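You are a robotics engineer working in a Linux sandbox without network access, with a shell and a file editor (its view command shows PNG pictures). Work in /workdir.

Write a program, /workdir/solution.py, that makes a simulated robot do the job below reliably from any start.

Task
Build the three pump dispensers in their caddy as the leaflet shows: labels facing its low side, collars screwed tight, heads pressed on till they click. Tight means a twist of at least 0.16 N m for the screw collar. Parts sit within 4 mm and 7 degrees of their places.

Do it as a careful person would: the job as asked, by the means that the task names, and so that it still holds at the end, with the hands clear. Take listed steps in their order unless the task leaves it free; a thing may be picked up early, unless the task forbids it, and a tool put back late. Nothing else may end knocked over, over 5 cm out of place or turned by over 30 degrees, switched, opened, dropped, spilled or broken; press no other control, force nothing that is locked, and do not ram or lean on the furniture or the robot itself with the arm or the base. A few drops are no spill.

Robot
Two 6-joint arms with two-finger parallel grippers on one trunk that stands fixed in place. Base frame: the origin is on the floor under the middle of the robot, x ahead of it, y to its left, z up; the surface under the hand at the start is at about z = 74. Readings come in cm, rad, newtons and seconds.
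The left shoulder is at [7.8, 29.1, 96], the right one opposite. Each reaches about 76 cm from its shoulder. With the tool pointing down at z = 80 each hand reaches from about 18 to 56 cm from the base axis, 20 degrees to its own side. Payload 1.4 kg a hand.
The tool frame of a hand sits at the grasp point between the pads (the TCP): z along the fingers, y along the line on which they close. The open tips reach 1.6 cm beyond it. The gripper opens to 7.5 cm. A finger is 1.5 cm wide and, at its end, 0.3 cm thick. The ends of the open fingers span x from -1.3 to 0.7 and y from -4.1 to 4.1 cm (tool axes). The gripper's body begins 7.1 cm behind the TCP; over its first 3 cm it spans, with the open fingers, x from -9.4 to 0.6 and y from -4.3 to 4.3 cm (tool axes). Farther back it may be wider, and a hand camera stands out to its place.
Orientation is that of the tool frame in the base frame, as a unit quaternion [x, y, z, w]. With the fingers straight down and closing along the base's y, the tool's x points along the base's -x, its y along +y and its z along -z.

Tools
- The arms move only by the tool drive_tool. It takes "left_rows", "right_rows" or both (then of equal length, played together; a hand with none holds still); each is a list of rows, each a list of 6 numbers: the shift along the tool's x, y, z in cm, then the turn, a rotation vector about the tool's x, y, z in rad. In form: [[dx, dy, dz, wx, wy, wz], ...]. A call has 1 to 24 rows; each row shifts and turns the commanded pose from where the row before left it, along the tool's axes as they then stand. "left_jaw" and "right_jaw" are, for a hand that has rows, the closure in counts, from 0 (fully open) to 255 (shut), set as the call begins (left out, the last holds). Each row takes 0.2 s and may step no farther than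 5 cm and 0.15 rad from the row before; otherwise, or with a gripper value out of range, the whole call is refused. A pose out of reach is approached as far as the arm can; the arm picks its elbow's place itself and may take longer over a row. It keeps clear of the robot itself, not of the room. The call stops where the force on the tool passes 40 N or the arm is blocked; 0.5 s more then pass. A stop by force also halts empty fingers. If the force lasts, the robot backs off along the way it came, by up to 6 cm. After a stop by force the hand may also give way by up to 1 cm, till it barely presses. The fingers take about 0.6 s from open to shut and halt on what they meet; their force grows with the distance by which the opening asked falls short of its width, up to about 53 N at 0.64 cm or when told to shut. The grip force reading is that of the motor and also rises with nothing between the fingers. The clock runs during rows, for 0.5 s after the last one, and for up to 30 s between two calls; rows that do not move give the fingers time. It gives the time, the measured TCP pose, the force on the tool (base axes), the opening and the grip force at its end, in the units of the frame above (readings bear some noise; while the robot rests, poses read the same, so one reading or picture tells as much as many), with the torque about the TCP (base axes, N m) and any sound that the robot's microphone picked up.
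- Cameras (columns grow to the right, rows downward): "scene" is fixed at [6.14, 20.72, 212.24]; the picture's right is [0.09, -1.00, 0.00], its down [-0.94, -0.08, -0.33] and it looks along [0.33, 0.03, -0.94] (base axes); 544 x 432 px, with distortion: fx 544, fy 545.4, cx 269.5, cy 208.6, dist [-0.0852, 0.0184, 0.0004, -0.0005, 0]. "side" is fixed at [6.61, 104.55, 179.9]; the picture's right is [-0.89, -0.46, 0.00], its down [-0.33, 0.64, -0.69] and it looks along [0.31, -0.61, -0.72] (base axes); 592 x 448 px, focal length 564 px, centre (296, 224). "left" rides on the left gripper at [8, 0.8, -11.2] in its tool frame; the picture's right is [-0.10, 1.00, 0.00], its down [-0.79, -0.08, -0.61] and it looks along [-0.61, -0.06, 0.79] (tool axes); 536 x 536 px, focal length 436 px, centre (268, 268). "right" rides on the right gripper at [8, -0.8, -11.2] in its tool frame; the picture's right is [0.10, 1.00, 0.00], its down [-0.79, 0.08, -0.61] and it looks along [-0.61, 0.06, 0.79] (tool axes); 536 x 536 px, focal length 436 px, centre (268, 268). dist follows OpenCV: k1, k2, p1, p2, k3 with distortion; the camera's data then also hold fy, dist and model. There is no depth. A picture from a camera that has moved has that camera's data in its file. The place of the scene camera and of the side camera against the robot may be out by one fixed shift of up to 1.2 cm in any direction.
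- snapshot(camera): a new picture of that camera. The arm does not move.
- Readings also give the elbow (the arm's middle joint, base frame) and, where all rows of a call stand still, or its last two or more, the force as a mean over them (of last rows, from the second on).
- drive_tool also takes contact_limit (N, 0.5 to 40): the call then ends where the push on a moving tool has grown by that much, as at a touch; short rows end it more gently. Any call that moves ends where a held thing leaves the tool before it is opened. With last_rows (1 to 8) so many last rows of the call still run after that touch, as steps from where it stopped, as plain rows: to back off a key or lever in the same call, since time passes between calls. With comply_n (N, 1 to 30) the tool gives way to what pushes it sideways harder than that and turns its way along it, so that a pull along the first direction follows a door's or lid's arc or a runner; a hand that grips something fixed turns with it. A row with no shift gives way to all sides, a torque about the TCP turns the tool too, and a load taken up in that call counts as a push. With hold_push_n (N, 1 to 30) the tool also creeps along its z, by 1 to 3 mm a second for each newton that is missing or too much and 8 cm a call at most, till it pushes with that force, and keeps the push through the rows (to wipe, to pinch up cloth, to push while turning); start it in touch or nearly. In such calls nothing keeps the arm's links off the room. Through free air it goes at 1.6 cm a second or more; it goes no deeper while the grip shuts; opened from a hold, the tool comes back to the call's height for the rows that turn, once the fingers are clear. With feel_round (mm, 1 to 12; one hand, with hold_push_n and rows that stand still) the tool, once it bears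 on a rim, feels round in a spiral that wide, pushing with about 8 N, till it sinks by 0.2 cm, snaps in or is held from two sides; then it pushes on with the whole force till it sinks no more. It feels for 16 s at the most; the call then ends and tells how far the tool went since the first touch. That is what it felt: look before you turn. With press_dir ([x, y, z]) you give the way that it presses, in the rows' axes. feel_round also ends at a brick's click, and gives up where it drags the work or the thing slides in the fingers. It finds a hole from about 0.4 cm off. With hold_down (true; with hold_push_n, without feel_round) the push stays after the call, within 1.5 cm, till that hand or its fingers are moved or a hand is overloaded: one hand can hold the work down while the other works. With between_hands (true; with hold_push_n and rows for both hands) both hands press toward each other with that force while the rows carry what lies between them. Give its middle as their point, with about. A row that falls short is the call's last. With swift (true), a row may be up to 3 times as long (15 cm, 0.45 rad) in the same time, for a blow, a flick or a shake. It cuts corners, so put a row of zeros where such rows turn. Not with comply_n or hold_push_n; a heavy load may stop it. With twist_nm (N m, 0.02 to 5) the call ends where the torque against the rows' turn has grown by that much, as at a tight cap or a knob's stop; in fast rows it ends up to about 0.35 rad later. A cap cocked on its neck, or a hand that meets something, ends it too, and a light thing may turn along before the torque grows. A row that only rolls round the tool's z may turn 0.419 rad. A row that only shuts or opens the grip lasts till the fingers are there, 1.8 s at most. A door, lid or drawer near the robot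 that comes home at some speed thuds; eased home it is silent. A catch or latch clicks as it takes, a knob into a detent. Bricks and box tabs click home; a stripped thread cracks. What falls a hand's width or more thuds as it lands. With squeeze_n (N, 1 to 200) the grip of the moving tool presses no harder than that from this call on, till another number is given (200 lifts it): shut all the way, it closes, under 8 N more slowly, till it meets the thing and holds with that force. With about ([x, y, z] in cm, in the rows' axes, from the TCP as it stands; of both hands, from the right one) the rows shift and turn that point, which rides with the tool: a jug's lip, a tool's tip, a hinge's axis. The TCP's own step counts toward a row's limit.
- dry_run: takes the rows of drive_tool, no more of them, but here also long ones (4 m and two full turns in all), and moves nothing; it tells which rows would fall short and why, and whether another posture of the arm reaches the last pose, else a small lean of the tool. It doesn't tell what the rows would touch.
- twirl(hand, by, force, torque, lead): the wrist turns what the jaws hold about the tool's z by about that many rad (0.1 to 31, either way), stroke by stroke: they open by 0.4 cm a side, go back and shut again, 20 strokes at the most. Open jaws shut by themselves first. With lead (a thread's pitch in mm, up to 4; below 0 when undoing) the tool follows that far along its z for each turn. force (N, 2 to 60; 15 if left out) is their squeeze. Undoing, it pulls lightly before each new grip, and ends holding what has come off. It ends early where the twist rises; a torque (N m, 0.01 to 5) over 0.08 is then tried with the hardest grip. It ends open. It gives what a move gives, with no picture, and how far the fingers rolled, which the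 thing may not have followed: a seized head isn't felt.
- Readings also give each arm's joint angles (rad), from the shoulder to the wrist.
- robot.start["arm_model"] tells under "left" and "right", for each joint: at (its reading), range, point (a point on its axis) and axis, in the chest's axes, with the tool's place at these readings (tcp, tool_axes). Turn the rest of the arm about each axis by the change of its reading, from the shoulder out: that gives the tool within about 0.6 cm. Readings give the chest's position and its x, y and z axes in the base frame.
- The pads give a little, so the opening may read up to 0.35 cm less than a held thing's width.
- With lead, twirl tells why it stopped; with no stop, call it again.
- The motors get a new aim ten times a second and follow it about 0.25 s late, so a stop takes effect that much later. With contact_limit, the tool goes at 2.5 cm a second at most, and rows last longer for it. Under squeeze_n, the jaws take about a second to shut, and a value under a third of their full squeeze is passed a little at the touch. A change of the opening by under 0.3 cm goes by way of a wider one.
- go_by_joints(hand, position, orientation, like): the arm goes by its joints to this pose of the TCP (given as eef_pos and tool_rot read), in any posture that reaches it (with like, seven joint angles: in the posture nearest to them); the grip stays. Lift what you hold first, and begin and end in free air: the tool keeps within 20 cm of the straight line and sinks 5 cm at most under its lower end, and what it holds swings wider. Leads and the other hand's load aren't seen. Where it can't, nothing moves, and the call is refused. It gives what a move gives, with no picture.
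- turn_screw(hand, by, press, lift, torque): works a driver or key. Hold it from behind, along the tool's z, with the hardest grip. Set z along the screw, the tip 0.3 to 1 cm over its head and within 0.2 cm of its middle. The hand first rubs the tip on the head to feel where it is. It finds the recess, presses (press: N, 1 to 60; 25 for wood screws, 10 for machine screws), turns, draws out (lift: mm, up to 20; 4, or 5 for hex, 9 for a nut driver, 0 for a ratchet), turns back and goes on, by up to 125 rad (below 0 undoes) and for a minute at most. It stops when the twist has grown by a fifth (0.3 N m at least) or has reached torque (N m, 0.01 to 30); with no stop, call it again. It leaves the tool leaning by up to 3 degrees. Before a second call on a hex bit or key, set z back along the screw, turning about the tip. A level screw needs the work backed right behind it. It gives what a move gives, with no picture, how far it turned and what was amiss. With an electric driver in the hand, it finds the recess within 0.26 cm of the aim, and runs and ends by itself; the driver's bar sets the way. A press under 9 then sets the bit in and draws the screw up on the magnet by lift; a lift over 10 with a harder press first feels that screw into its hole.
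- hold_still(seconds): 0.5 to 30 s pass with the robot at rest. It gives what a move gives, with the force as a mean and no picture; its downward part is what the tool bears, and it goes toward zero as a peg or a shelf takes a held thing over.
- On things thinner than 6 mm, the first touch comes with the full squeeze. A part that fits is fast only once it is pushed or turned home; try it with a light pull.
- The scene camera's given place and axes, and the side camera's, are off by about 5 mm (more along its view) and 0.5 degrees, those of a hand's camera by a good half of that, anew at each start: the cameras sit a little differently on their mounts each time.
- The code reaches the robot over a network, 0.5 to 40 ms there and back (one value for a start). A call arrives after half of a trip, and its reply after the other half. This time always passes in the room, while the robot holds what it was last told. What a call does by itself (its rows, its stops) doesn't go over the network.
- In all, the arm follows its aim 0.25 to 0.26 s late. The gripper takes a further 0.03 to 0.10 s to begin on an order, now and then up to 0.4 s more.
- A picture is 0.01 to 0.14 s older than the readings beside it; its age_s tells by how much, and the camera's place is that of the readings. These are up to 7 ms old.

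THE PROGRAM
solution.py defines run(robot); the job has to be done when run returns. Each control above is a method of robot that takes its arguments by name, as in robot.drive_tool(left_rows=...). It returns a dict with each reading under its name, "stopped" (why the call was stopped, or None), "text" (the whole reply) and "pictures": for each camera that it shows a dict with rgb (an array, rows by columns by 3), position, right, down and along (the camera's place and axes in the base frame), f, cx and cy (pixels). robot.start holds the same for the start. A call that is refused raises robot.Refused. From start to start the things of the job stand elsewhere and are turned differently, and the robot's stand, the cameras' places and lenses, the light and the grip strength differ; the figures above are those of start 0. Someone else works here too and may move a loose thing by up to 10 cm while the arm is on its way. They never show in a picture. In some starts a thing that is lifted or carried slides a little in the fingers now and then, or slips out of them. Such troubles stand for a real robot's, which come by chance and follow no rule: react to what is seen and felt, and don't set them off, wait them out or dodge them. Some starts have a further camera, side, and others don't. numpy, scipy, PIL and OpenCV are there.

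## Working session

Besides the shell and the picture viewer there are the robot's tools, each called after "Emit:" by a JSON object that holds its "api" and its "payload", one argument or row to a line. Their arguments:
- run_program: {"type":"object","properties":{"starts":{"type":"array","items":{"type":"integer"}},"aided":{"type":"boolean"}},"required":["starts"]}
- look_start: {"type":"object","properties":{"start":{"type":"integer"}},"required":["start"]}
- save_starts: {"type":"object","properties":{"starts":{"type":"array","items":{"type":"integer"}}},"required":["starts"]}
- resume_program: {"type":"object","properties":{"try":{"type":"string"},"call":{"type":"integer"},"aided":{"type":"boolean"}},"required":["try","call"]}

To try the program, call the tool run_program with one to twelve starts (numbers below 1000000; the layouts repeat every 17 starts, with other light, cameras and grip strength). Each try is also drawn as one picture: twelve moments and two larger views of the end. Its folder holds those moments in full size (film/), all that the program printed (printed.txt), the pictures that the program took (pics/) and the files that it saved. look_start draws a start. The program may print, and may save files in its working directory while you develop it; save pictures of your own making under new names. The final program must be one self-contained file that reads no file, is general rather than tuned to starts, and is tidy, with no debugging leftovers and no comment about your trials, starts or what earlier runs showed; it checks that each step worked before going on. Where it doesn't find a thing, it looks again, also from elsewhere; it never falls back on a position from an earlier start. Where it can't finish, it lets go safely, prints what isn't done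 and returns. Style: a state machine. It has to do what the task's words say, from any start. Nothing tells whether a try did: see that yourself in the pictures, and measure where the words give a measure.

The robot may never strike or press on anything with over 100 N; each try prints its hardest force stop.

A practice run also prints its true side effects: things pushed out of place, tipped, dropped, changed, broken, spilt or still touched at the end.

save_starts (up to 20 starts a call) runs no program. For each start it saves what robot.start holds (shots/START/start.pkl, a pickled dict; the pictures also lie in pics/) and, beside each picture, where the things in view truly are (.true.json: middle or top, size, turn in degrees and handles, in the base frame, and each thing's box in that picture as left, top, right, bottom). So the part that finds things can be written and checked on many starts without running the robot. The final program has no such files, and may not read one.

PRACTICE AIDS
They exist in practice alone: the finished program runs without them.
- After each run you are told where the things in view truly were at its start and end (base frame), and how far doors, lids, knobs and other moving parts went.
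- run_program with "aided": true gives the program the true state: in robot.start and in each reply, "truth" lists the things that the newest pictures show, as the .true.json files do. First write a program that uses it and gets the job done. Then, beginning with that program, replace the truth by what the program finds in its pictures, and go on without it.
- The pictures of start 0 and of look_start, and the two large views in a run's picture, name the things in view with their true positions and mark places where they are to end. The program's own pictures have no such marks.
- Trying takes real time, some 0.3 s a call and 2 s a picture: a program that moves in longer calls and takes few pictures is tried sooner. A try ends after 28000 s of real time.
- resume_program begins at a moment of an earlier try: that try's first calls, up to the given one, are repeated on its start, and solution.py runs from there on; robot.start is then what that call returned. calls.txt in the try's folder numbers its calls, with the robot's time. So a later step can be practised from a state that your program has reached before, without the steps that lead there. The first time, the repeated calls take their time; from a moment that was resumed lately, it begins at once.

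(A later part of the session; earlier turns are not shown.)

```bash
cd /workdir; cat src/p8*.py
```

```text
# -------------------------------------------------------------------------------------- task

IN_HAND = np.array([.15, .02, .12, .01, .03, .02])
LET_GO, SEATED = spread(.15, .15, .02, .04), spread(.05, .03, .004, .02)
PITCH, THREAD, FREE_RUN = .3, .6, 11.7
SNUG, TIGHT = .09, .27
PATIENCE = 16


class Job:
    """One part of the leaflet's list and the pocket that it belongs to."""

    def __init__(self, kind, pocket):
        self.kind, self.pocket, self.spec = kind, pocket, PARTS[kind]
        self.part, self.done, self.attempts, self.misfits = None, False, 0, 0
        self.turned, self.idle_twists, self.snug_at = 0., [], None

    def __str__(self):
        bottle = COLOURS[self.pocket] + ' bottle'
        return bottle if self.kind in COLOURS else '%s of the %s' % (self.kind, bottle)


class Builder:
    """The state machine. Each state is a method that gives the next one."""

    def __init__(self, robot):
        self.world = world = World(robot)
        self.arms = [Arm(world, side) for side in SIDES]
        for arm, other in zip(self.arms, self.arms[::-1]):
            arm.other = other
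            arm.read(robot.start)
        self.caddy = world.one('caddy')
        self.jobs = [Job(kind or colour, pocket) for kind in (None, 'seal', 'pump', 'collar', 'head')
                     for pocket, colour in enumerate(COLOURS)]
        self.job = self.plan = self.strokes = self.heading = self.way_out = self.unsearched = None
        self.state, self.setbacks = self.begin, 0

    def step(self):
        try:
            self.state = self.state()
        except (Setback, self.world.robot.Refused) as setback:
            print('%s: %s' % (self.job or 'start', setback))
            self.setbacks += 1
            self.state = self.recover if self.setbacks < 4 * PATIENCE else None

    # ---- looking

    def rest(self, arm):
        if norm(arm.tool.q - rest_posture()) > .2:
            arm.travel(rest_posture())

    def overview(self):
        """Looks through the fixed cameras."""
        for name in self.world.cameras:
            if name not in SIDES:
                self.world.look(name, seek=not all(thing.located for thing in self.world.things))

    def view(self, points, distance, thing=None, arms=None):
        """Looks at some points with the hand that sees them best. Gives the study, if any."""
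        arms = arms or [arm for arm in self.arms if not arm.load]
        (_, q), arm = min(((best_view(arm, points, distance, thing), arm) for arm in arms),
                          key=lambda offer: offer[0][0])
        if q is None:
            return None
        if arm.other in arms and Room(arm).clearance(q[None], arm.balls())[0] < FAR - .1:
            self.rest(arm.other)
        arm.travel(q)
        if thing:
            thing.viewpoints.append(self.world.cameras[arm.side].p)
        return self.world.look(arm.side, seek=not all(t.located for t in self.world.things))

    def examine(self, thing):
        """Looks at a thing from new sides until it is clear how it stands, or that it's gone."""
        misses = 0
        for _ in range(5):
            points = apply(thing.T, thing.shape.points[::1 + len(thing.shape.points) // 40])
            study = self.view(points, 24 + thing.shape.radius, thing)
            if study and thing in study.clear and not thing.ambiguous:
                return
            misses += bool(study and thing in study.missing)
            if misses == 2:
                self.world.lose(thing)
            if not thing.located:
                break
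        raise Setback('got no clear view of the %s' % thing.kind)

    def has_moved(self, arm, *things):
        """Looks with a hand's camera. Tells if one of these things isn't where it was."""
        before = [thing.middle for thing in things]
        study = self.world.look(arm.side)
        return any(thing in study.missing or not thing.located or norm(thing.middle - middle) > 2
                   for thing, middle in zip(things, before))

    def loose_parts(self):
        return [t for t in self.world.all(self.job.kind) if t.located and not t.fitted]

    def begin(self):
        pictures = self.world.robot.start['pictures']
        for name in sorted(pictures):
            self.world.look(name, pictures[name], seek=name not in SIDES)
        return self.survey

    def survey(self):
        for arm in self.arms:
            self.rest(arm)
        self.overview()
        for thing in (self.caddy, self.world.one('rack'), *map(self.world.one, COLOURS)):
            if thing.located and (thing.ambiguous or thing.kind == 'rack'):
                self.examine(thing)
        return self.choose

    def search(self):
        """Goes over the table with the hands' cameras, from where the thing was last known."""
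        world = self.world
        if self.caddy.located and self.loose_parts():
            self.unsearched = None
            return self.choose
        if self.unsearched is None:
            lost = [t for t in world.all(self.job.kind) if not t.located and t.p.any()]
            hint = lost[0].p if lost else (40, 10, TABLE)
            spots = table_spots(world, 5., 16)
            self.unsearched = spots[np.argsort(norm((spots - hint)[:, :2], axis=1))]
            world.tumbled.update([self.job.kind] * bool(self.job.attempts > 1))
        spots = self.unsearched
        if not len(spots):
            self.unsearched, self.job.attempts = None, self.job.attempts + PATIENCE // 3
            raise Setback('found nothing to go on with')
        self.unsearched = spots[1:]
        study = self.view(spots[norm(spots - spots[0], axis=1) < 9] + UP, 30)
        if study:
            seen = ~study.scenery(study.bodies).hides(spots + UP, None)
            seen &= study.view.inside(study.view.project(spots), 30) & (study.view.depth(spots) < 60)
            self.unsearched = spots[~seen & (norm(spots - spots[0], axis=1) > 6)]
        return self.search

    # ---- planning

    def pending(self):
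        """The first job that is still to do, unless an earlier one of its bottle has failed."""
        failed = {job.pocket for job in self.jobs if not job.done and job.attempts >= PATIENCE}
        return next((job for job in self.jobs if not job.done and job.pocket not in failed), None)

    def goal(self):
        """Where the part of the job belongs."""
        job = self.job
        if job.kind in COLOURS:
            return Place(self.caddy, shift((POCKETS[job.pocket], 0, CADDY_FLOOR)), job.spec.entry)
        bottle = self.world.one(COLOURS[job.pocket])
        yaw = yaw_of(self.caddy.T) - yaw_of(bottle.T)
        return Place(bottle, standing(job.spec.seat * UP, yaw), job.spec.entry)

    def choose(self):
        self.job = job = self.pending()
        held = [arm.load for arm in self.arms if arm.load]
        if held and not (job and job.kind == held[0].kind):
            return self.put_aside
        if not job:
            return self.finish
        job.attempts += 1
        if job.part:
            return self.take_collar
        if not held:
            self.overview()
        parts = held or self.loose_parts()
        if not self.caddy.located or not parts:
            return self.search
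        unclear = [t for t in (self.caddy, *parts) if t.ambiguous or t.doubted and t.root() is t]
        if unclear:
            self.examine(unclear[0])
            return self.choose
        self.plan = self.best_plan(parts)
        if not self.plan.arm:
            if len(parts) + sum(t.fitted for t in self.world.all(job.kind)) < len(self.world.all(job.kind)):
                self.unsearched = None
            raise Setback('no hand can take it')
        return self.align if held else self.approach

    def best_plan(self, parts):
        """Fits a part directly if that is easy enough, else by way of the table, else drags it."""
        arms, goal = self.arms, self.goal()
        places = {arm: place_costs(arm, parts[0], goal) for arm in arms}
        picks = {part: {arm: pick_costs(arm, part) for arm in arms} for part in parts}
        plan = cheapest(best_carry(arm, part, picks[part][arm], goal, places[arm])
                        for arm in arms for part in parts)
        if isinstance(parts[0].parent, Tool) and self.job.misfits % 3 == 2:
            plan = plan._replace(cost=plan.cost + 30)
        if plan.cost > 7:
            plan = cheapest([plan, *(plan_relay(arms, part, picks[part], goal, places) for part in parts)])
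        if not plan.arm:
            plan = cheapest(plan_drag(arm, part) for arm in arms for part in parts if not part.parent)
        return plan

    def put_aside(self):
        arm = next(arm for arm in self.arms if arm.load)
        part, picks = arm.load, pick_costs(arm, arm.load)
        self.plan = cheapest(best_carry(arm, part, picks, place, place_costs(arm, part, place))
                             for place in relay_places(self.world, part, Place(None, part.T, 0.)))
        if not self.plan.arm:
            raise Setback('found no place to put the %s down' % part.kind)
        return self.align

    # ---- fetching

    def reach(self, arm, part, grip, opening):
        """Brings a hand near a grip. Tells if the part is still there."""
        self.rest(arm.other)
        arm.jaws(opening)
        arm.travel(arm.tool.joints_for(withdrawn(part.T @ grip)))
        part.loosen(spread(.05, 0, 0, .01))
        return not self.has_moved(arm, part)

    def close_in(self, arm, part, grip):
        """Lines the open hand up with a grip by sight, and moves onto it."""
        near = grip @ shift((0, 0, -1.5))
        self.way_out = arm, withdrawn(part.T @ grip)
        arm.glide(part.T @ near)
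        arm.settle(part.T @ near, PAD, spread(.3, .5, .03, .05), 2)
        if self.has_moved(arm, part):
            raise Setback('the %s is no longer where it was' % part.kind)
        arm.glide(part.T @ grip, .7)
        arm.settle(part.T @ grip, PAD, spread(.15, .14, .025, .05), 5)

    def pinch(self, arm, part):
        spec = PARTS[part.kind]
        arm.jaws(0, spec.squeeze)
        if not .6 * spec.width < arm.tool.opening < spec.width + .6:
            raise Setback('the fingers did not close on the %s' % part.kind)

    def approach(self):
        _, arm, part, grip, place = self.plan
        dragging = place.entry == 0
        if not self.reach(arm, part, grip, 0 if dragging else PARTS[part.kind].width + WIDE):
            return self.choose
        return self.drag if dragging else self.grasp

    def grasp(self):
        _, arm, part, grip, _ = self.plan
        tool, lift = arm.tool, lift_of(part)
        self.close_in(arm, part, grip)
        self.pinch(arm, part)
        # The pads centre the part and set its axis square to the line on which they close.
        held = inverse(tool.T) @ part.T
        axis, middle = held[:3, 2], apply(held, apply(grip, PAD))
        held = (pose(rotation(np.cross(axis, axis * (1, 0, 1))), middle * (1, 0, 1))
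                @ shift(-middle) @ held)
        part.put(tool, held, IN_HAND)
        self.way_out = arm, raised(tool.T, lift)
        arm.glide(self.way_out[1], 1.)
        self.way_out = None
        self.world.look(arm.side)
        return self.align

    def drag(self):
        _, arm, part, grip, place = self.plan
        tool, move = arm.tool, place.T[:3, 3] - part.p
        self.way_out = arm, withdrawn(part.T @ grip)
        for height, slack in ((1.5, .4), (.5, .15)):
            arm.glide(raised(part.T @ grip, height))
            arm.settle(raised(part.T @ grip, height), FINGERTIP, spread(slack, .3, .06, .1), 3)
            self.world.look(arm.side)
        start, tip = part.T @ grip, apply(part.T @ grip, FINGERTIP)
        path = tool.joints_for(np.array([shift(share * move) @ start for share in np.linspace(0, 1, 20)]))
        arm.work([path[0], *(path + arm.strain(tip, 3))])
        part.put(None, shift((apply(tool.T, FINGERTIP) - tip) * (1, 1, 0)) @ part.T, ON_TABLE)
        self.world.tumbled.add(part.kind)
        self.leave(arm)
        self.world.look(arm.side)
        return self.choose

    def leave(self, arm):
        self.way_out = arm, withdrawn(arm.tool.T)
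        arm.glide(self.way_out[1])
        self.way_out = None

    # ---- fitting

    def carried_to(self, height):
        """The tool's pose that puts the part in the hand at a height over its place."""
        return raised(self.plan.place.T, height) @ inverse(self.plan.part.local())

    def offset(self):
        """How far the part is beside its place, and how far above it."""
        part, place = self.plan.part, self.plan.place
        error = apply(part.T, part.shape.bottom * UP) - apply(place.T, part.shape.bottom * UP)
        return norm(error[:2]), error[2]

    def align(self):
        _, arm, part, _, place = self.plan
        self.rest(arm.other)
        arm.travel(arm.tool.joints_for(self.carried_to(place.entry + HOVER)))
        if not place.anchor:
            self.world.look(arm.side, seek=True)
            return self.set_down
        self.caddy.loosen(spread(.08, 0, 0, .004))
        if place.anchor is not self.caddy:
            place.anchor.loosen(spread(.05, 0, 0, .02))
        if self.has_moved(arm, place.anchor):
            return self.choose
        slack = spread(.07, .25, .02, .03 if part.shape.period else .3)
        for height, leeway, tries in ((.7, 2, 2), (.4, 1, 7)):
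            goal, point = self.carried_to(place.entry + height), apply(part.local(), part.shape.bottom * UP)
            if leeway > 1:
                arm.glide(goal, .8)
            arm.settle(goal, point, leeway * slack, tries)
            if leeway > 1:
                self.world.look(arm.side)
        self.way_out = arm, self.carried_to(place.entry + HOVER)
        return {'pump': self.thread, 'head': self.press}.get(part.kind, self.seat)

    def lower(self, height, push):
        """Lowers the part to a height over its place, and pushes if it is held up."""
        arm = self.plan.arm
        path = arm.line(self.carried_to(height), .4)
        strain = arm.strain(self.plan.part.p, push)
        arm.work([*path, *(path[-1] + share * strain for share in (.3, .6, 1))])

    def misfit(self, reason):
        self.job.misfits += 1
        return Setback(reason)

    def set_down(self):
        self.way_out = self.plan.arm, self.plan.arm.tool.T
        self.lower(0, 2)
        return self.release

    def thread(self):
        """Leads the tip of a pump into the seal."""
        _, arm, _, _, place = self.plan
        self.lower(place.entry - 3, 0)
        self.world.look(arm.side)
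        beside, above = self.offset()
        if beside > .8 or above > place.entry - 2:
            raise self.misfit('the tube missed the neck')
        return self.seat

    def seat(self):
        self.lower(0, self.job.spec.push)
        if self.offset()[1] > .35:
            raise self.misfit('it did not go all the way in')
        return self.release

    def press(self):
        """Pushes a head onto its stem, harder and harder, until it clicks."""
        arm = self.plan.arm
        arm.sounds = ''
        for push in np.linspace(0, self.job.spec.push, 6)[1:]:
            self.lower(np.clip(self.offset()[1], 0, .8), push)
            if 'snap' in arm.sounds or 'click' in arm.sounds:
                return self.release
        raise self.misfit('it did not click')

    def release(self):
        _, arm, part, _, place = self.plan
        arm.relax()
        if place.anchor:
            part.attach(place.anchor, LET_GO)
        else:
            part.put(None, shift((part.p - place.T[:3, 3]) * (1, 1, 0)) @ place.T,
                     ON_TABLE * .3 if place.T[2, 2] > .99 else FALLEN)
            self.world.tumbled.update([part.kind] * bool(place.T[2, 2] < .99))
        self.way_out = arm, withdrawn(arm.tool.T)
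        arm.jaws(PARTS[part.kind].width + NARROW)
        self.leave(arm)
        self.world.look(arm.side)
        return self.verify if place.anchor else self.choose

    def verify(self):
        """Checks by sight that the part sits in its place."""
        job, (_, _, part, _, place) = self.job, self.plan
        if part.doubted:
            self.examine(part)
        beside, above = self.offset()
        error = inverse(place.T) @ part.T
        if (beside > .4 + .3 * (part.kind == 'pump') or abs(above) > .4 or lean_of(error) > .1
                or part.shape.period and abs(yaw_of(error)) > .1):
            raise self.misfit('it does not sit in its place')
        free = error if part.kind in COLOURS else np.eye(4)
        part.put(place.anchor, place.local @ standing(free[:3, 3] * (1, 1, 0), yaw_of(error)), SEATED)
        part.fitted, job.part, job.done = True, part, part.kind != 'collar'
        return self.choose

    # ---- screwing

    def round_collar(self, heading):
        return standing(self.job.part.p) @ grips('collar', heading, self.strokes.tilt + 0 * heading)

    def hand_heading(self):
        T = self.strokes.arm.tool.T
        return self.heading + wrap(math.atan2(-T[0, 1], T[1, 1]) - self.heading)

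    def take_collar(self):
        collar = self.job.part
        self.strokes = strokes = min((plan_strokes(arm, collar) for arm in self.arms),
                                     key=lambda plan: plan.cost)
        if math.isinf(strokes.cost):
            raise Setback('no hand can turn it')
        grip = inverse(collar.T) @ self.round_collar(strokes.first)
        if not self.reach(strokes.arm, collar, grip, self.job.spec.width + NARROW):
            self.examine(collar)
            return self.choose
        self.close_in(strokes.arm, collar, grip)
        self.pinch(strokes.arm, collar)
        self.heading = strokes.first
        return self.screw

    def swing_back(self):
        """Lets go of the collar and takes it again at the start of the stroke."""
        collar, (_, arm, _, first, _) = self.job.part, self.strokes
        arm.relax()
        arm.jaws(self.job.spec.width + NARROW)
        headings = np.linspace(self.heading, first, 2 + int((first - self.heading) / .13))
        arm.follow(arm.tool.joints_for(self.round_collar(headings[1:])))
        collar.parent.loosen(spread(.05, 0, 0, .06))
        self.caddy.loosen(spread(.1, 0, 0, .01))
        self.world.look(arm.side)
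        arm.settle(self.round_collar(first), PAD, spread(.17, .17, .035, .2), 4)
        self.pinch(arm, collar)
        self.heading = first
        return self.screw

    def screw(self):
        """Turns the collar briskly while it runs free, and then by small steps until it's tight.

        Toward the end the hand presses down, so that the caddy doesn't turn along.
        """
        job, (_, arm, _, first, last) = self.job, self.strokes
        collar, room = job.part, self.heading - last
        brisk = job.turned < FREE_RUN - .15 and job.snug_at is None
        if room < .03 or not brisk and job.turned < FREE_RUN + .1 and room < min(1.4, first - last - .3):
            return self.swing_back
        step = min(room, FREE_RUN - job.turned if brisk else .14 if job.snug_at is None else .05)
        headings = np.linspace(self.heading, self.heading - step, 2 + int(step / .14))[1:]
        path = arm.tool.joints_for(self.round_collar(headings)) + arm.strain(collar.p, 3 if brisk else 13)
        before = self.hand_heading()
        stopped = arm.work(path, **({'twist_nm': .25} if brisk else {}))
        self.heading -= step
        job.turned += before - self.hand_heading()
        if stopped:
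            self.heading = self.hand_heading()
        collar.anchor[2, 3] = job.spec.seat - min(PITCH * job.turned / (2 * math.pi), THREAD)
        self.way_out = arm, withdrawn(arm.tool.T)
        twist = arm.reply[arm.side + '_moment'][2]
        rise = twist - np.median(job.idle_twists[-3:] or [.05])
        if rise < SNUG or brisk and not stopped:
            job.idle_twists += [twist] * (job.snug_at is None)
        elif job.snug_at is None:
            job.snug_at = job.turned
        if rise > TIGHT and not brisk:
            return self.square
        if job.turned > (2 * FREE_RUN if job.snug_at is None else job.snug_at + 1):
            job.snug_at, job.turned = None, FREE_RUN
            raise Setback('it turns without getting tight')
        return self.screw

    def square(self):
        """Turns the bottle, which went along as far as its pocket lets it, back by its collar."""
        job, arm = self.job, self.strokes.arm
        bottle = job.part.parent
        arm.relax()
        self.caddy.loosen(spread(.3, 0, 0, .03))
        for _ in range(4):
            bottle.loosen(spread(.1, 0, 0, .1))
            self.world.look(arm.side)
            error = wrap(yaw_of(self.caddy.T) - yaw_of(bottle.T), math.pi)
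            if abs(error) < .03:
                break
            arm.work(arm.tool.joints_for(self.round_collar(self.hand_heading() + error * np.array([.5, 1]))))
        arm.relax()
        arm.jaws(job.spec.width + NARROW)
        self.leave(arm)
        bottle.loosen(spread(.05, 0, 0, .03))
        self.world.look(arm.side)
        if abs(wrap(yaw_of(self.caddy.T) - yaw_of(bottle.T), math.pi)) > .08:
            raise Setback('the bottle stands askew')
        job.done = True
        return self.choose

    # ---- setbacks and the end

    def recover(self):
        """Takes a hand out of a tight spot. It lets go of anything that it isn't carrying."""
        if self.way_out:
            (arm, way_out), self.way_out = self.way_out, None
            arm.relax()
            if not arm.load:
                arm.jaws(max(arm.tool.opening, PARTS[self.job.kind].width + NARROW))
            arm.glide(way_out, 1.)
        return self.choose

    def finish(self):
        for arm in self.arms:
            self.rest(arm)
        return None

    def report(self):
        undone = [str(job) for job in self.jobs if not job.done]
        print('Not done: %s.' % ', '.join(undone) if undone else 'All three dispensers are built.')


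def run(robot):
    builder = Builder(robot)
    while builder.state:
        builder.step()
    builder.report()
```

```bash
cd /workdir; cat dev/hooks.py; cat tmp/lib.py; cat tmp/rec.py; cat tmp/L.sh; cat tmp/ed.py
```

```text
# ================================================================ development hooks
import os, pickle, time, traceback, sys, gzip
np.set_printoptions(precision=2, suppress=True, linewidth=200)
_KIND = {'neck seal': 'seal', 'screw collar': 'collar', 'pump head': 'head', 'caddy': 'caddy', 'pump': 'pump', **{c + ' bottle': c for c in COLOURS}}
class _D: log = None; n = 0; looks = 0; truth = None; t = 0; replies = []; t0 = time.time(); builder = None; overlays = True
def say(*a):
    print('[%d %.0fs]' % (_D.n, time.time() - _D.t0), *a, file=_D.log, flush=True)
class Proxy:
    def __init__(s, robot): s.robot = robot; s.start = robot.start; s.Refused = robot.Refused
    def __getstate__(s): return dict(start=s.start)
    def __getattr__(s, name):
        if name.startswith('__') or name == 'robot': raise AttributeError(name)
        def call(**k):
            r = getattr(s.robot, name)(**k); _D.n += 1
            _D.truth = r.get('truth', _D.truth)
            pics = {c: {**p, 'rgb': cv2.imencode('.png', p['rgb'])[1]} for c, p in (r.get('pictures') or {}).items()}
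            pickle.dump((name, k, {**r, 'pictures': pics}), _D.rec); _D.rec.flush()
            if name != 'snapshot':
                odd = [l for l in r['text'].split('\n') if not l.startswith(('left', 'right', 't:', 'chest', 'truth', 'stops so far', 'heard: none'))]
                if odd or r['stopped']: say('TEXT', r['stopped'], odd)
            return r
        return call
def true_parts():
    out = []
    for t in _D.truth or []:
        if t['name'] in _KIND: out.append((_KIND[t['name']], np.array(t['centre'], float), t.get('yaw', 0), t.get('tilt', 0)))
    return out
_MID = {'seal': (0, 0, .64), 'pump': (0, 0, -3.6), 'caddy': (0, 0, 3.1), 'collar': (0, 0, 1.1), 'head': (0, -1.55, 1.1)}
def versus(t):
    c = apply(t.T, _MID.get(t.kind, (0, 0, 6.1))); o = [a for a in true_parts() if a[0] == t.kind]
    if not o: return '%s %s' % (t.kind, c)
    k, p, yaw, tilt = min(o, key=lambda a: norm(a[1] - c))
    return '%s true %s yaw %s tilt %s err %s dyaw %.1f lean %.1f' % (t.kind, p, yaw, tilt, c - p, math.degrees(wrap(yaw_of(t.T) - math.radians(yaw), t.shape.period or 1e-9)), math.degrees(lean_of(t.T)))
def overlay(world, name, pic):
    st = Study(world, name, pic); im = pic['rgb'][:, :, ::-1].copy(); v = st.view
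    for s in st.sight([t for t in world.things if t.located]):
        u = v.project(apply(s.thing.T, s.points)); e, c = st.photo.edges(s.thing.shape.colour, u, s.normals, 2.5)
        for a, ee, cc in zip(np.round(u).astype(int), e, c):
            if 0 <= a[1] < im.shape[0] and 0 <= a[0] < im.shape[1]: im[a[1], a[0]] = (0, 255, 0) if cc > .3 and abs(ee) < 1.5 else (0, 0, 255)
    return im
_look = World.look
def look(self, name, picture=None, *a, **k):
    picture = picture or self.robot.snapshot(camera=name)['pictures'][name]
    t0 = time.process_time(); st = _look(self, name, picture, *a, **k); q = st.qualities
    say('look', name, '%.1fs' % (time.process_time() - t0), ' '.join('%s%.2f' % (t.kind[:3], v) for t, v in q.items() if name in SIDES or v < .5), *['MISS ' + t.kind for t in st.missing], *['v%s%.1f' % (t.kind[:3], t.votes) for t in q if t.kind in AMBIGUITIES and t.votes < 4 and name in SIDES])
    b = _D.builder
    if b and b.plan and b.plan.part and _D.truth and name in SIDES and b.job and b.state.__name__ not in ('choose', 'search'):
        say('     ', versus(b.plan.part), 'Q%.2f/%.2f' % (q.get(b.plan.part, -1), st.shares.get(b.plan.part, -1)), held(b.plan.part))
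        if b.plan.place.anchor and b.state.__name__ not in ('approach', 'grasp'): say('     ', versus(b.plan.place.anchor))
    if _D.overlays:
        im = overlay(self, name, picture); cv2.putText(im, '%d %s' % (_D.n, b.state.__name__ if b else ''), (4, 16), 0, .55, (255, 0, 255), 2)
        cv2.imwrite('o%04d_%s.jpg' % (_D.n, name), im, [cv2.IMWRITE_JPEG_QUALITY, 92])
    return st
def held(t):
    if not isinstance(t.parent, Tool): return ''
    e = t.belief.x[t.cells]; return 'inhand %s %s' % (e[:3], np.degrees(e[3:]).round(1))
World.look = look
_stand = World.stand
def stand(self, thing, T):
    was = thing.p if thing.located else None; _stand(self, thing, T)
    if _D.n > 0: say('  STAND from', was, versus(thing))
World.stand = stand
_print = print
def print(*a, **k):
    if 'file' not in k:
        say('PRINT', *a); a = ('[%d]' % _D.n, *a)
        b = _D.builder
        if b and b.plan and b.plan.part and _D.truth: say('     ', versus(b.plan.part))
    _print(*a, **k)
_settle = Arm.settle
def settle(self, goal, point, slack, *a, **k):
    n = _D.n; e = _settle(self, goal, point, slack, *a, **k)
    say('  settle %d calls err %.2f' % (_D.n - n, e), apply(self.tool.T, point) - apply(goal, point)); return e
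Arm.settle = settle
_jaws = Arm.jaws
def jaws(self, *a, **k):
    r = _jaws(self, *a, **k); say('  jaws', a, self.tool.opening, self.reply[self.side + '_grip_force']); return r
Arm.jaws = jaws
def status(arm, tag=''):
    r = arm.reply; b = _D.builder
    say('  st', tag, 'F', r.get(arm.side + '_mean force', r[arm.side + '_force']), 'M', r[arm.side + '_moment'], 'lag', np.round(1e3 * (arm.aim - arm.tool.q)).astype(int), 'open', arm.tool.opening, 'off %.2f %.2f' % b.offset() if b.plan and b.plan.part else '', 'turned %.2f' % b.job.turned if b.job and b.job.turned else '')
_work = Arm.work
def work(self, path, *a, **k):
    r = _work(self, path, *a, **k); status(self); return r
Arm.work = work
def checkpoint(b):
    with gzip.open('c%04d_%s.pkl' % (_D.n, b.state.__name__), 'wb', 1) as f:
        start = b.world.robot.start
        b.world.robot.start = {**start, 'pictures': {c: {**p, 'rgb': np.zeros_like(p['rgb'])} for c, p in start['pictures'].items()}}
        pickle.dump(b, f); b.world.robot.start = start
class _U(pickle.Unpickler):
    def find_class(s, m, n): return globals()[n] if n in globals() and not m.startswith(('numpy', 'builtins', 'scipy')) else super().find_class(m, n)
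def restore(path, robot):
    b = _U(gzip.open(path)).load(); b.world.robot.robot = robot; b.world.robot.Refused = robot.Refused
    _D.n = int(os.path.basename(path)[1:5]); return b
def _register():
    import types
    if __name__ not in sys.modules or getattr(sys.modules[__name__], 'Builder', None) is not Builder:
        m = types.ModuleType(__name__); m.__dict__.update(globals()); sys.modules[__name__] = m
def traced(b):
    name = b.state.__name__
    if name == 'screw': return
    if name in ('choose', 'approach', 'align', 'recover', 'take_collar', 'thread', 'seat', 'press', 'drag', 'square'):
        try: checkpoint(b)
        except Exception as e: say('no checkpoint', repr(e))
    say('==', name, b.job or '', *((b.plan.arm.side, 'cost %.2f tilt %.0f' % (b.plan.cost, math.degrees(math.atan2(math.hypot(*b.plan.grip[:2, 2]), -b.plan.grip[2, 2])) * np.sign(-b.plan.grip[2, 0] or 1)), b.plan.part.p, '' if b.plan.place.anchor else 'RELAY %s' % b.plan.place.T[:3, 3]) if name == 'approach' else ()), (b.strokes.arm.side, np.round(b.strokes[2:], 2)) if name == 'square' else '')
RESUME = None
def stop_at(b): return False
def resumed(b): pass
def run(robot):
    _register(); _D.log = open('log.txt', 'w'); _D.rec = open('rec.pkl', 'wb'); _D.truth = robot.start.get('truth'); _D.t0 = time.time()
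    pickle.dump(dict(robot.start), _D.rec)
    try:
        b = _D.builder = restore(RESUME, robot) if RESUME else Builder(Proxy(robot))
        resumed(b)
        while b.state and not stop_at(b):
            traced(b)
            b.step()
        b.report()
    except Exception:
        say(traceback.format_exc()); print(traceback.format_exc()[-400:])
    try: checkpoint(b)
    except Exception: pass
    say('END cpu %.0f' % time.process_time())
import sys,glob,types,pickle,json,cv2,numpy as np,math,time
sys.path[:0]=['/workdir/tmp']
np.set_printoptions(precision=2,suppress=True,linewidth=200)
def module():
    src=''.join(open(f).read() for f in sorted(glob.glob('/workdir/src/p*.py')))
    open('/workdir/tmp/sol_mod.py','w').write(src)
    import sol_mod;return sol_mod
S=module()
KIND={'neck seal':'seal','screw collar':'collar','pump head':'head','caddy':'caddy','pump':'pump',**{c+' bottle':c for c in('green','brown','blue')}}
def true_poses(T):
    out=[]
    for t in T:
        if t['name'] not in KIND: continue
        k=KIND[t['name']];yaw=math.radians(t['yaw']);sh=S.SHAPES[k];p=np.array(t['centre'],float)-S.turn(2,yaw)@(0,-1.55 if k=='head' else 0,0)
        p[2]-={'seal':.64,'pump':-3.6,'caddy':3.1,'collar':1.1,'head':1.1}.get(k,6.1);out.append((k,p,yaw))
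    return out
def compare(world,T):
    o=[];TP=true_poses(T)
    for t in world.things:
        if t.kind in('rack','leaflet'):
            o.append('%s %s'%(t.kind,'%.0f,%.0f,%.0f'%(*t.p[:2],math.degrees(S.yaw_of(t.T))) if t.located else '--'));continue
        if not t.located:o.append(t.kind+' --');continue
        k,p,yaw=min([a for a in TP if a[0]==t.kind],key=lambda a:np.linalg.norm(a[1]-t.p))
        o.append('%s%s %.1f%s'%(t.kind[:4],'?'*int(t.doubted),np.linalg.norm(p-t.p),'/%.0f'%math.degrees(S.wrap(S.yaw_of(t.T)-yaw,t.shape.period)) if t.shape.period else ''))
    return ' | '.join(o)
def overlay(world,name,pic,k=1.5):
    st=S.Study(world,name,pic);im=cv2.resize(pic['rgb'][:,:,::-1].copy(),None,fx=k,fy=k,interpolation=cv2.INTER_CUBIC);v=st.view
    tool=st.camera.parent
    for s in st.sight([t for t in world.things if t.located]+(list(tool.fingers.values()) if tool else [])):
        u=v.project(S.apply(s.thing.T,s.points));e,c=st.photo.edges(s.thing.shape.colour,u,s.normals,2.5)
        for a,ee,cc in zip(u,e,c): cv2.circle(im,tuple(np.round((a+.5)*k-.5).astype(int).tolist()),1,(0,255,0) if cc>.3 and abs(ee)<1.2 else (0,0,255),-1 if k>1.6 else 0)
    return im
import pickle,cv2,numpy as np
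def records(run):
    f=open(f'/workdir/runs/{run}/rec.pkl','rb');out=[pickle.load(f)]
    try:
        while 1: out.append(pickle.load(f))
    except (EOFError,pickle.UnpicklingError): return out
#!/bin/bash
# L.sh run from to
awk -v a=$2 -v b=$3 '{n=substr($1,2)+0} /^\[/{on=(n>=a&&n<=b)} on' /workdir/runs/$1/log.txt | sed -E 's/ [0-9]+s\]/]/; s/  +/ /g; s/\[ /[/g' | cut -c1-${4:-190}
import glob
def rep(old,new,count=1):
    hits=[f for f in sorted(glob.glob('/workdir/src/*.py')) if old in open(f).read()]
    assert len(hits)==1,(len(hits),old)
    s=open(hits[0]).read();assert count==0 or s.count(old)==count,(s.count(old),old)
    open(hits[0],'w').write(s.replace(old,new))
def between(a,b,new):
    hits=[f for f in sorted(glob.glob('/workdir/src/*.py')) if a in open(f).read()]
    assert len(hits)==1,(len(hits),a)
    s=open(hits[0]).read();assert s.count(a)==1,(s.count(a),a);i=s.index(a);j=len(s) if b is None else s.index(b,i+len(a))
    open(hits[0],'w').write(s[:i]+new+s[j:])
```

```bash
cd /workdir; for s in 0 7 8 13; do echo "== $s"; grep -E "PRINT|== (approach)" runs/013_start$s/log.txt | sed -E 's/ [0-9]+s\]/]/; s/  +/ /g; s/\[ /[/g' | cut -c1-110 | head -40; done
```

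```text
== 0
[18] == approach green bottle left cost 0.67 tilt 10 [30.6 60.92 74. ] 
[49] == approach brown bottle left cost 0.67 tilt 10 [35.38 36.44 74. ] 
[77] == approach blue bottle left cost 0.67 tilt 10 [39.28 54.29 74. ] 
[107] == approach seal of the green bottle left cost 0.66 tilt 10 [46.9 18.21 74. ] 
[137] == approach seal of the brown bottle left cost 0.66 tilt 10 [27.72 40.83 73.99] 
[162] == approach seal of the blue bottle left cost 1.11 tilt 20 [60.79 37.78 73.99] 
[190] == approach pump of the green bottle left cost 1.41 tilt 35 [55.68 2.75 85.99] 
[195] PRINT pump of the green bottle: the pump is no longer where it was
[200] == approach pump of the green bottle left cost 1.41 tilt 35 [55.66 2.75 85.99] 
[206] PRINT pump of the green bottle: the pump is no longer where it was
[211] == approach pump of the green bottle left cost 1.41 tilt 35 [55.67 2.74 85.99] 
[216] PRINT pump of the green bottle: the pump is no longer where it was
[221] == approach pump of the green bottle left cost 1.41 tilt 35 [55.67 2.75 85.99] 
[226] PRINT pump of the green bottle: the pump is no longer where it was
[231] == approach pump of the green bottle left cost 1.41 tilt 35 [55.67 2.74 85.99] 
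[236] PRINT pump of the green bottle: the pump is no longer where it was
[241] == approach pump of the green bottle left cost 1.41 tilt 35 [55.68 2.76 85.99] 
[246] PRINT pump of the green bottle: the pump is no longer where it was
[251] == approach pump of the green bottle left cost 1.41 tilt 35 [55.68 2.75 85.99] 
[256] PRINT pump of the green bottle: the pump is no longer where it was
[261] == approach pump of the green bottle left cost 1.41 tilt 35 [55.67 2.75 85.99] 
[266] PRINT pump of the green bottle: the pump is no longer where it was
[271] == approach pump of the green bottle left cost 1.40 tilt 35 [55.67 2.75 85.99] 
[276] PRINT pump of the green bottle: the pump is no longer where it was
[281] == approach pump of the green bottle left cost 1.41 tilt 35 [55.67 2.76 85.99] 
[286] PRINT pump of the green bottle: the pump is no longer where it was
[291] == approach pump of the green bottle left cost 1.41 tilt 35 [55.67 2.75 85.99] 
[296] PRINT pump of the green bottle: the pump is no longer where it was
[301] == approach pump of the green bottle left cost 1.41 tilt 35 [55.68 2.75 85.99] 
[308] PRINT pump of the green bottle: the pump is no longer where it was
[313] == approach pump of the green bottle left cost 1.41 tilt 35 [55.68 2.76 85.99] 
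[318] PRINT pump of the green bottle: the pump is no longer where it was
[323] == approach pump of the green bottle left cost 1.41 tilt 35 [55.68 2.75 85.99] 
[328] PRINT pump of the green bottle: the pump is no longer where it was
[333] == approach pump of the green bottle left cost 1.40 tilt 35 [55.67 2.76 85.99] 
[338] PRINT pump of the green bottle: the pump is no longer where it was
[343] == approach pump of the green bottle left cost 1.40 tilt 35 [55.67 2.75 85.99] 
[348] PRINT pump of the green bottle: the pump is no longer where it was
[353] == approach pump of the brown bottle left cost 1.42 tilt 35 [55.67 2.75 85.99] 
[358] PRINT pump of the brown bottle: the pump is no longer where it was
== 7
[17] == approach green bottle left cost 1.43 tilt 35 [63.19 51.15 74.01] 
[43] PRINT green bottle: it does not sit in its place
[45] == approach green bottle left cost 0.67 tilt 10 [47.09 32.21 75.32] 
[76] == approach brown bottle left cost 0.67 tilt 10 [30.59 42.55 74.01] 
[99] == approach blue bottle left cost 0.67 tilt 10 [38.76 48.02 74.01] 
[124] == approach seal of the green bottle left cost 0.66 tilt 10 [41. 11.79 74. ] 
[151] == approach seal of the brown bottle left cost 0.68 tilt 10 [29.37 56.77 73.97] 
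[175] == approach seal of the blue bottle left cost 0.68 tilt 10 [41.32 66.1 73.96] 
[201] == approach pump of the green bottle left cost 1.09 tilt 30 [50.58 2.71 85.99] 
[207] PRINT pump of the green bottle: the pump is no longer where it was
[212] == approach pump of the green bottle left cost 1.10 tilt 30 [50.56 2.71 85.98] 
[231] PRINT pump of the green bottle: the tube missed the neck
[247] PRINT pump of the green bottle: the tube missed the neck
[256] PRINT pump of the green bottle: the tube missed the neck
[269] PRINT pump of the green bottle: it did not go all the way in
[286] PRINT pump of the green bottle: it does not sit in its place
[288] == approach pump of the green bottle left cost 0.75 tilt 20 [46.46 32.08 88.12] 
[295] PRINT pump of the green bottle: the fingers did not close on the pump
[300] == approach pump of the green bottle left cost 0.75 tilt 20 [46.44 32.09 88.12] 
[310] PRINT pump of the green bottle: the fingers did not close on the pump
[315] == approach pump of the green bottle left cost 0.75 tilt 20 [46.43 32.09 88.12] 
[324] PRINT pump of the green bottle: the fingers did not close on the pump
[329] == approach pump of the green bottle left cost 0.75 tilt 20 [46.41 32.1 88.12] 
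[341] PRINT pump of the green bottle: the fingers did not close on the pump
[346] == approach pump of the green bottle left cost 0.75 tilt 20 [46.41 32.1 88.12] 
[353] PRINT pump of the green bottle: the fingers did not close on the pump
[358] == approach pump of the green bottle left cost 0.75 tilt 20 [46.4 32.11 88.13] 
[366] PRINT pump of the green bottle: the fingers did not close on the pump
[371] == approach pump of the green bottle left cost 0.75 tilt 20 [46.39 32.11 88.13] 
[381] PRINT pump of the green bottle: the fingers did not close on the pump
[386] == approach pump of the green bottle left cost 0.75 tilt 20 [46.39 32.12 88.13] 
[394] PRINT pump of the green bottle: the fingers did not close on the pump
[399] == approach pump of the green bottle left cost 0.75 tilt 20 [46.38 32.12 88.13] 
[407] PRINT pump of the green bottle: the fingers did not close on the pump
[412] == approach pump of the green bottle left cost 0.75 tilt 20 [46.38 32.12 88.13] 
[419] PRINT pump of the green bottle: the fingers did not close on the pump
[424] == approach pump of the brown bottle left cost 0.62 tilt 20 [46.38 32.13 88.13] 
[433] PRINT pump of the brown bottle: the fingers did not close on the pump
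[438] == approach pump of the brown bottle left cost 0.62 tilt 20 [46.37 32.13 88.13] 
[446] PRINT pump of the brown bottle: the fingers did not close on the pump
== 8
[9] PRINT start: found no free way for the right arm
[15] == approach green bottle left cost 0.78 tilt 20 [34.31 54.22 74. ] 
[47] == approach brown bottle left cost 1.08 tilt 30 [39.76 45.01 74. ] 
[74] == approach blue bottle left cost 1.67 tilt 40 [34.72 27.15 74. ] 
[107] == approach seal of the green bottle left cost 0.78 tilt 20 [52.24 20.84 74. ] 
[133] == approach seal of the brown bottle left cost 0.99 tilt 25 [46.01 19.36 74. ] 
[152] PRINT seal of the brown bottle: it did not go all the way in
[155] PRINT seal of the brown bottle: the left arm is held back
[164] PRINT seal of the brown bottle: it did not go all the way in
[176] == approach seal of the brown bottle left cost 1.00 tilt 25 [35.4 38.56 74. ] 
[202] PRINT seal of the brown bottle: it did not go all the way in
[217] PRINT seal of the brown bottle: it did not go all the way in
[230] PRINT seal of the brown bottle: it did not go all the way in
[242] == approach seal of the brown bottle left cost 1.03 tilt 25 [43.72 22.1 74. ] 
[265] PRINT seal of the brown bottle: it did not go all the way in
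[281] PRINT seal of the brown bottle: it did not go all the way in
[297] PRINT seal of the brown bottle: it did not go all the way in
[301] PRINT seal of the brown bottle: the left arm is held back
[314] PRINT seal of the brown bottle: got no clear view of the seal
[316] == approach seal of the brown bottle left cost 1.05 tilt 25 [37.39 -1.5 74. ] 
[322] == approach seal of the brown bottle left cost 1.04 tilt 25 [37.37 -1.49 74. ] 
[327] == approach seal of the brown bottle left cost 1.04 tilt 25 [37.36 -1.48 74. ] 
[332] == approach seal of the blue bottle left cost 1.56 tilt 35 [37.36 -1.47 74. ] 
[337] == approach seal of the blue bottle left cost 1.56 tilt 35 [37.35 -1.47 74. ] 
[342] == approach seal of the blue bottle left cost 1.56 tilt 35 [37.37 -1.47 74. ] 
[347] == approach seal of the blue bottle left cost 1.57 tilt 35 [37.37 -1.47 74. ] 
[352] == approach seal of the blue bottle left cost 1.57 tilt 35 [37.37 -1.48 74. ] 
[357] == approach seal of the blue bottle left cost 1.57 tilt 35 [37.37 -1.48 74. ] 
[362] == approach seal of the blue bottle left cost 1.57 tilt 35 [37.37 -1.48 74. ] 
[367] == approach seal of the blue bottle left cost 1.57 tilt 35 [37.36 -1.48 74. ] 
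[372] == approach seal of the blue bottle left cost 1.58 tilt 35 [37.38 -1.47 74. ] 
[377] == approach seal of the blue bottle left cost 1.57 tilt 35 [37.39 -1.47 74. ] 
[382] == approach seal of the blue bottle left cost 1.57 tilt 35 [37.38 -1.48 74. ] 
[387] == approach seal of the blue bottle left cost 1.58 tilt 35 [37.39 -1.47 74. ] 
[392] == approach seal of the blue bottle left cost 1.58 tilt 35 [37.37 -1.47 74. ] 
[397] == approach seal of the blue bottle left cost 1.58 tilt 35 [37.38 -1.46 74. ] 
[402] == approach seal of the blue bottle left cost 1.58 tilt 35 [37.38 -1.46 74. ] 
[407] == approach seal of the blue bottle left cost 1.58 tilt 35 [37.38 -1.46 74. ] 
[412] == approach pump of the green bottle left cost 3.09 tilt 55 [59.82 -7.06 86.01] 
[446] == approach collar of the green bottle left cost 0.74 tilt 25 [51.82 13.71 74.03] 
== 13
[16] == approach green bottle left cost 0.67 tilt 10 [28.32 70.14 74. ] 
[39] == approach brown bottle left cost 0.67 tilt 10 [7.15 67.12 74. ] 
[65] == approach blue bottle left cost 0.67 tilt 10 [9.03 77.03 74.01] 
[95] == approach seal of the green bottle left cost 0.66 tilt 10 [20.05 71.38 73.99] 
[113] PRINT seal of the green bottle: it did not go all the way in
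[122] PRINT seal of the green bottle: it did not go all the way in
[138] PRINT seal of the green bottle: got no clear view of the seal
[140] == approach seal of the green bottle left cost 0.66 tilt 10 [-2.25 63.54 73.99] 
[167] == approach seal of the brown bottle left cost 0.70 tilt 5 [23.84 33.18 73.99] 
[214] PRINT seal of the blue bottle: found no free way for the right arm
[216] PRINT seal of the blue bottle: found no free way for the right arm
[250] PRINT seal of the blue bottle: found no free way for the right arm
[261] PRINT seal of the blue bottle: found no free way for the right arm
[291] PRINT seal of the blue bottle: found nothing to go on with
[302] PRINT seal of the blue bottle: the left arm is held back
[312] PRINT seal of the blue bottle: the left arm is held back
[321] PRINT seal of the blue bottle: found no free way for the left arm
[323] PRINT seal of the blue bottle: found no free way for the left arm
[352] PRINT seal of the blue bottle: found no free way for the right arm
[356] PRINT seal of the blue bottle: found no free way for the right arm
[358] == approach pump of the green bottle left cost 0.70 tilt 15 [51.32 41.61 86.01] 
[383] PRINT pump of the green bottle: it did not go all the way in
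[398] PRINT pump of the green bottle: it did not go all the way in
[413] PRINT pump of the green bottle: it did not go all the way in
[433] PRINT pump of the green bottle: it did not go all the way in
[450] PRINT pump of the green bottle: it did not go all the way in
[468] PRINT pump of the green bottle: it did not go all the way in
[491] PRINT pump of the green bottle: it does not sit in its place
[493] == approach pump of the green bottle left cost 0.62 tilt 10 [20.35 58.1 87.45] 
[516] PRINT pump of the green bottle: it does not sit in its place
[518] == approach pump of the green bottle left cost 0.63 tilt 10 [20.28 58.19 87.32] 
[543] PRINT pump of the green bottle: it does not sit in its place
[545] == approach pump of the green bottle left cost 0.60 tilt 10 [20.16 58.09 87.28] 
[569] PRINT pump of the green bottle: it does not sit in its place
[571] == approach pump of the green bottle left cost 0.66 tilt 10 [20.2 58.28 87.41] 
[597] PRINT pump of the green bottle: it does not sit in its place
[599] == approach pump of the green bottle left cost 0.57 tilt 10 [20.19 57.98 87.43] 
[623] PRINT pump of the green bottle: it does not sit in its place
[625] == approach pump of the green bottle left cost 0.59 tilt 10 [20.21 57.94 87.39] 
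[651] PRINT pump of the green bottle: it does not sit in its place
```

```bash
cd /workdir; tmp/L.sh 013_start8 120 175 200
```

```text
[120] look left 0.3s gre0.80 blu0.68 sea0.94 cad0.90 bro0.75
[120] seal true [53.6 41.3 90.7] yaw -68.0 tilt 1 err [0.16 0.59 -0.05] dyaw 0.0 lean 0.5 Q0.94/0.85 inhand [-0.05 -0.02 0.04] [-0.2 0.2 0.2]
[120] green true [54. 41. 81.3] yaw 135.0 tilt 0 err [0.12 0.55 0.02] dyaw 0.2 lean 0.1
[123] settle 2 calls err 0.85 [0.08 0.03 0.21]
[124] look left 0.3s gre0.79 blu0.75 sea0.95 cad0.85 bro0.75
[124] seal true [54. 41. 89.] yaw -69.0 tilt 1 err [0.1 0.55 -0.01] dyaw 0.0 lean 1.5 Q0.95/0.86 inhand [-0. -0.02 -0.04] [-0.2 -0.5 0.2]
[124] green true [54. 41. 81.3] yaw 135.0 tilt 0 err [0.11 0.54 0.02] dyaw 0.3 lean 0.1
[126] settle 2 calls err 1.02 [-0.02 0.01 -0.13]
[126] == seat seal of the green bottle 
[127] st F [0.2, 0.0, 7.0] M [0.0, 0.01, -0.01] lag [5 60 8 41 19 12] open 2.3 off 0.15 -0.00 
[127] == release seal of the green bottle 
[129] jaws (4.02,) 4.04 0.0
[131] look left 0.5s fin0.95 fin0.96 gre0.71 blu0.66 sea1.00 cad0.85 bro0.69
[131] seal true [54. 41. 87.2] yaw -68.0 tilt 0 err [0.04 0.56 0.1 ] dyaw -0.0 lean 0.4 Q1.00/0.51 
[131] green true [54. 41. 81.3] yaw 135.0 tilt 0 err [0.09 0.53 0.02] dyaw 0.1 lean 0.1
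[131] == verify seal of the green bottle 
[131] == choose seal of the green bottle 
[132] STAND from [46.04 19.57 74. ] seal true [46. 19.2 74.6] yaw -108.0 tilt 0 err [-0.08 0.19 0.04] dyaw -0.0 lean 0.0
[132] look scene 2.1s pum0.41 pum0.42 pum0.47
[133] look side 0.5s sea0.39
[133] == approach seal of the brown bottle left cost 0.99 tilt 25 [46.01 19.36 74. ] 
[134] jaws (4.82,) 4.83 0.1
[136] look left 0.4s fin0.99 fin0.96 gre0.51 sea1.00 cad0.89 col1.00
[136] seal true [46. 19.2 74.6] yaw -108.0 tilt 0 err [0.06 0.37 0.04] dyaw 0.0 lean 0.0 Q1.00/1.00 
[136] == grasp seal of the brown bottle 
[137] settle 0 calls err 0.94 [0.07 -0.06 0.42]
[138] look left 0.3s fin0.99 fin0.97 sea1.00 cad0.92 col1.00
[138] seal true [46. 19.2 74.6] yaw -108.0 tilt 0 err [0.06 0.39 0.04] dyaw -0.0 lean 0.0 Q1.00/1.00 
[142] settle 3 calls err 0.83 [-0.07 0.04 -0.06]
[143] jaws (0, 15) 2.35 11.8
[145] look left 0.2s sea1.00 cad0.88 col1.00
[145] seal true [46. 19.2 77.3] yaw -107.0 tilt 1 err [0.12 0.56 -0.09] dyaw 0.0 lean 1.1 Q1.00/0.72 inhand [-0.14 -0.01 0.13] [-0.1 0.9 0.1]
[145] == align seal of the brown bottle 
[147] look left 0.3s blu0.74 sea1.00 sea1.00 cad0.96 bro0.51
[147] seal true [59.1 35.7 90.5] yaw -170.0 tilt 1 err [0.32 0.51 -0.1 ] dyaw 0.0 lean 0.0 Q1.00/0.71 inhand [-0.19 -0.01 0.21] [-0.1 0.5 0.1]
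[147] brown true [59.5 35.4 81.3] yaw 135.0 tilt 0 err [0.17 0.59 -0.01] dyaw 1.1 lean 0.2
[149] settle 1 calls err 0.73 [-0.01 -0.05 -0.32]
[150] look left 0.3s blu0.61 sea0.68 sea1.00 cad0.96 bro0.44
[150] seal true [59.4 35.5 88.6] yaw -173.0 tilt 1 err [0.24 0.52 -0.09] dyaw 0.0 lean 0.5 Q0.68/0.71 inhand [-0.16 -0.01 0.19] [-0. 0.2 0.1]
[150] brown true [59.5 35.4 81.3] yaw 135.0 tilt 0 err [0.16 0.57 -0.01] dyaw 1.3 lean 0.2
[151] settle 1 calls err 1.04 [-0.01 -0.05 0.13]
[151] == seat seal of the brown bottle 
[152] st F [1.1, 0.6, 8.1] M [-0.06, -0.05, -0.02] lag [6 72 6 68 8 5] open 2.34 off 0.16 0.46 
[152] PRINT seal of the brown bottle: it did not go all the way in
[152] seal true [59.5 35.3 87.9] yaw -169.0 tilt 14 err [0.29 0.6 -0.21] dyaw 0.0 lean 1.0
[152] == recover seal of the brown bottle 
[155] PRINT seal of the brown bottle: the left arm is held back
[155] seal true [59. 35.2 90.6] yaw -170.0 tilt 16 err [0.36 0.64 -0.32] dyaw 0.0 lean 0.4
[155] == recover seal of the brown bottle 
[155] == choose seal of the brown bottle 
[155] == align seal of the brown bottle 
[157] look left 0.3s blu0.74 sea0.56 sea1.00 cad0.98 bro0.53
[157] seal true [59.2 35.1 90.7] yaw -170.0 tilt 16 err [0.52 0.73 -0.02] dyaw -0.0 lean 1.0 Q0.56/0.71 inhand [-0.36 -0.01 0.1 ] [-0. 1. 0.]
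[157] brown true [59.6 35.4 81.3] yaw 136.0 tilt 0 err [0.03 0.64 -0.01] dyaw 0.7 lean 0.2
[160] settle 2 calls err 0.88 [-0.03 0.1 0.2 ]
[161] look left 0.7s blu0.68 sea1.00 cad0.94 bro0.46 MISS seal
[161] seal true [59.1 35.4 88.9] yaw -168.0 tilt 15 err [0.41 0.69 -0.13] dyaw 0.0 lean 0.6 Q-1.00/0.71 inhand [-0.36 -0.01 0.1 ] [-0. 1. 0.]
[161] brown true [59.6 35.4 81.3] yaw 136.0 tilt 0 err [0.04 0.63 -0.01] dyaw 0.9 lean 0.3
[163] settle 2 calls err 1.08 [-0.04 -0.03 -0.15]
[163] == seat seal of the brown bottle 
[164] st F [-1.2, -0.4, 5.7] M [0.03, -0.01, -0.01] lag [-5 63 13 63 -9 -10] open 2.33 off 0.28 0.45 
[164] PRINT seal of the brown bottle: it did not go all the way in
[164] seal true [59.4 35.3 87.9] yaw -170.0 tilt 21 err [0.48 0.63 -0.22] dyaw -0.0 lean 1.0
[164] == recover seal of the brown bottle 
[166] == choose seal of the brown bottle 
[166] == align seal of the brown bottle 
[169] look left 1.2s sea0.46 cad0.98 rac0.82 hea0.81 pum0.57 pum0.49
[169] seal true [36.5 37.7 78.4] yaw 155.0 tilt 21 err [0.8 0.03 -0.78] dyaw -0.0 lean 13.8 Q0.46/0.71 inhand [-0.62 -0. 0.8 ] [0.3 15.2 -0.4]
[169] == set_down seal of the brown bottle 
[170] st F [0.7, -0.2, 5.1] M [-0.04, 0.02, 0.0] lag [-8 26 12 16 8 -12] open 2.33 off 0.22 -0.14 
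[170] == release seal of the brown bottle 
[172] jaws (4.02,) 4.02 0.1
[174] look left 0.5s fin0.95 fin0.99 gre0.86 sea1.00 cad0.84 rac0.77 col1.00 hea0.85
[174] seal true [35.2 38.3 74.6] yaw 155.0 tilt 0 err [0.21 0.41 0.04] dyaw -0.0 lean 0.0 Q1.00/1.00 
[174] == choose seal of the brown bottle 
[175] STAND from [35.41 38.71 74. ] seal true [35.2 38.3 74.6] yaw 155.0 tilt 0 err [0.02 0.3 0.04] dyaw -0.0 lean 0.0
[175] look scene 2.3s pum0.44 pum0.39 pum0.45
```

```bash
cd /workdir; ls runs/013_start8 | grep -v "^o0\|^c0"; ls runs/013_start8/pics | head -5; cat tmp/mont.py; cd runs/013_start8; python ../../tmp/mont.py /workdir/tmp/m.png 3 1.0 o0124_left.jpg o0150_left.jpg o0161_left.jpg ../013_start0/o0195_left.jpg ../013_start7/o0231_left.jpg ../013_start7/o0226_left.jpg 2>&1 | tail -1; ls ../013_start7/o02[0-3]*
```

```text
calls.txt
film
film.png
log.txt
pics
printed.txt
rec.pkl
solution.py
000_left.json
000_left.png
000_right.json
000_right.png
000_scene.json
import sys,cv2,numpy as np
def montage(files,cols,out,scale=1.0,crop=None):
    ims=[]
    for f in files:
        im=cv2.imread(f) if isinstance(f,str) else f
        if crop: im=im[crop[1]:crop[3],crop[0]:crop[2]]
        if scale!=1: im=cv2.resize(im,None,fx=scale,fy=scale,interpolation=cv2.INTER_CUBIC if scale>1 else cv2.INTER_AREA)
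        ims.append(im)
    h=max(i.shape[0] for i in ims);w=max(i.shape[1] for i in ims)
    rows=(len(ims)+cols-1)//cols
    M=np.zeros((rows*h,cols*w,3),np.uint8)
    for k,i in enumerate(ims):
        M[k//cols*h:k//cols*h+i.shape[0],k%cols*w:k%cols*w+i.shape[1]]=i
    cv2.imwrite(out,M)
if __name__=='__main__':
    montage(sys.argv[4:],int(sys.argv[2]),sys.argv[1],float(sys.argv[3]))
../013_start7/o0200_scene.jpg
../013_start7/o0201_side.jpg
../013_start7/o0204_left.jpg
../013_start7/o0207_left.jpg
../013_start7/o0211_scene.jpg
../013_start7/o0212_side.jpg
../013_start7/o0215_left.jpg
../013_start7/o0217_left.jpg
../013_start7/o0221_left.jpg
../013_start7/o0223_left.jpg
../013_start7/o0226_left.jpg
../013_start7/o0231_left.jpg
../013_start7/o0235_left.jpg
../013_start7/o0238_left.jpg
```

```bash
cd /workdir/runs/013_start8; python ../../tmp/mont.py /workdir/tmp/m.png 3 1.0 o0124_left.jpg o0150_left.jpg o0161_left.jpg ../013_start0/o0195_left.jpg ../013_start7/o0221_left.jpg ../013_start7/o0226_left.jpg
```

```text
(no output)
```

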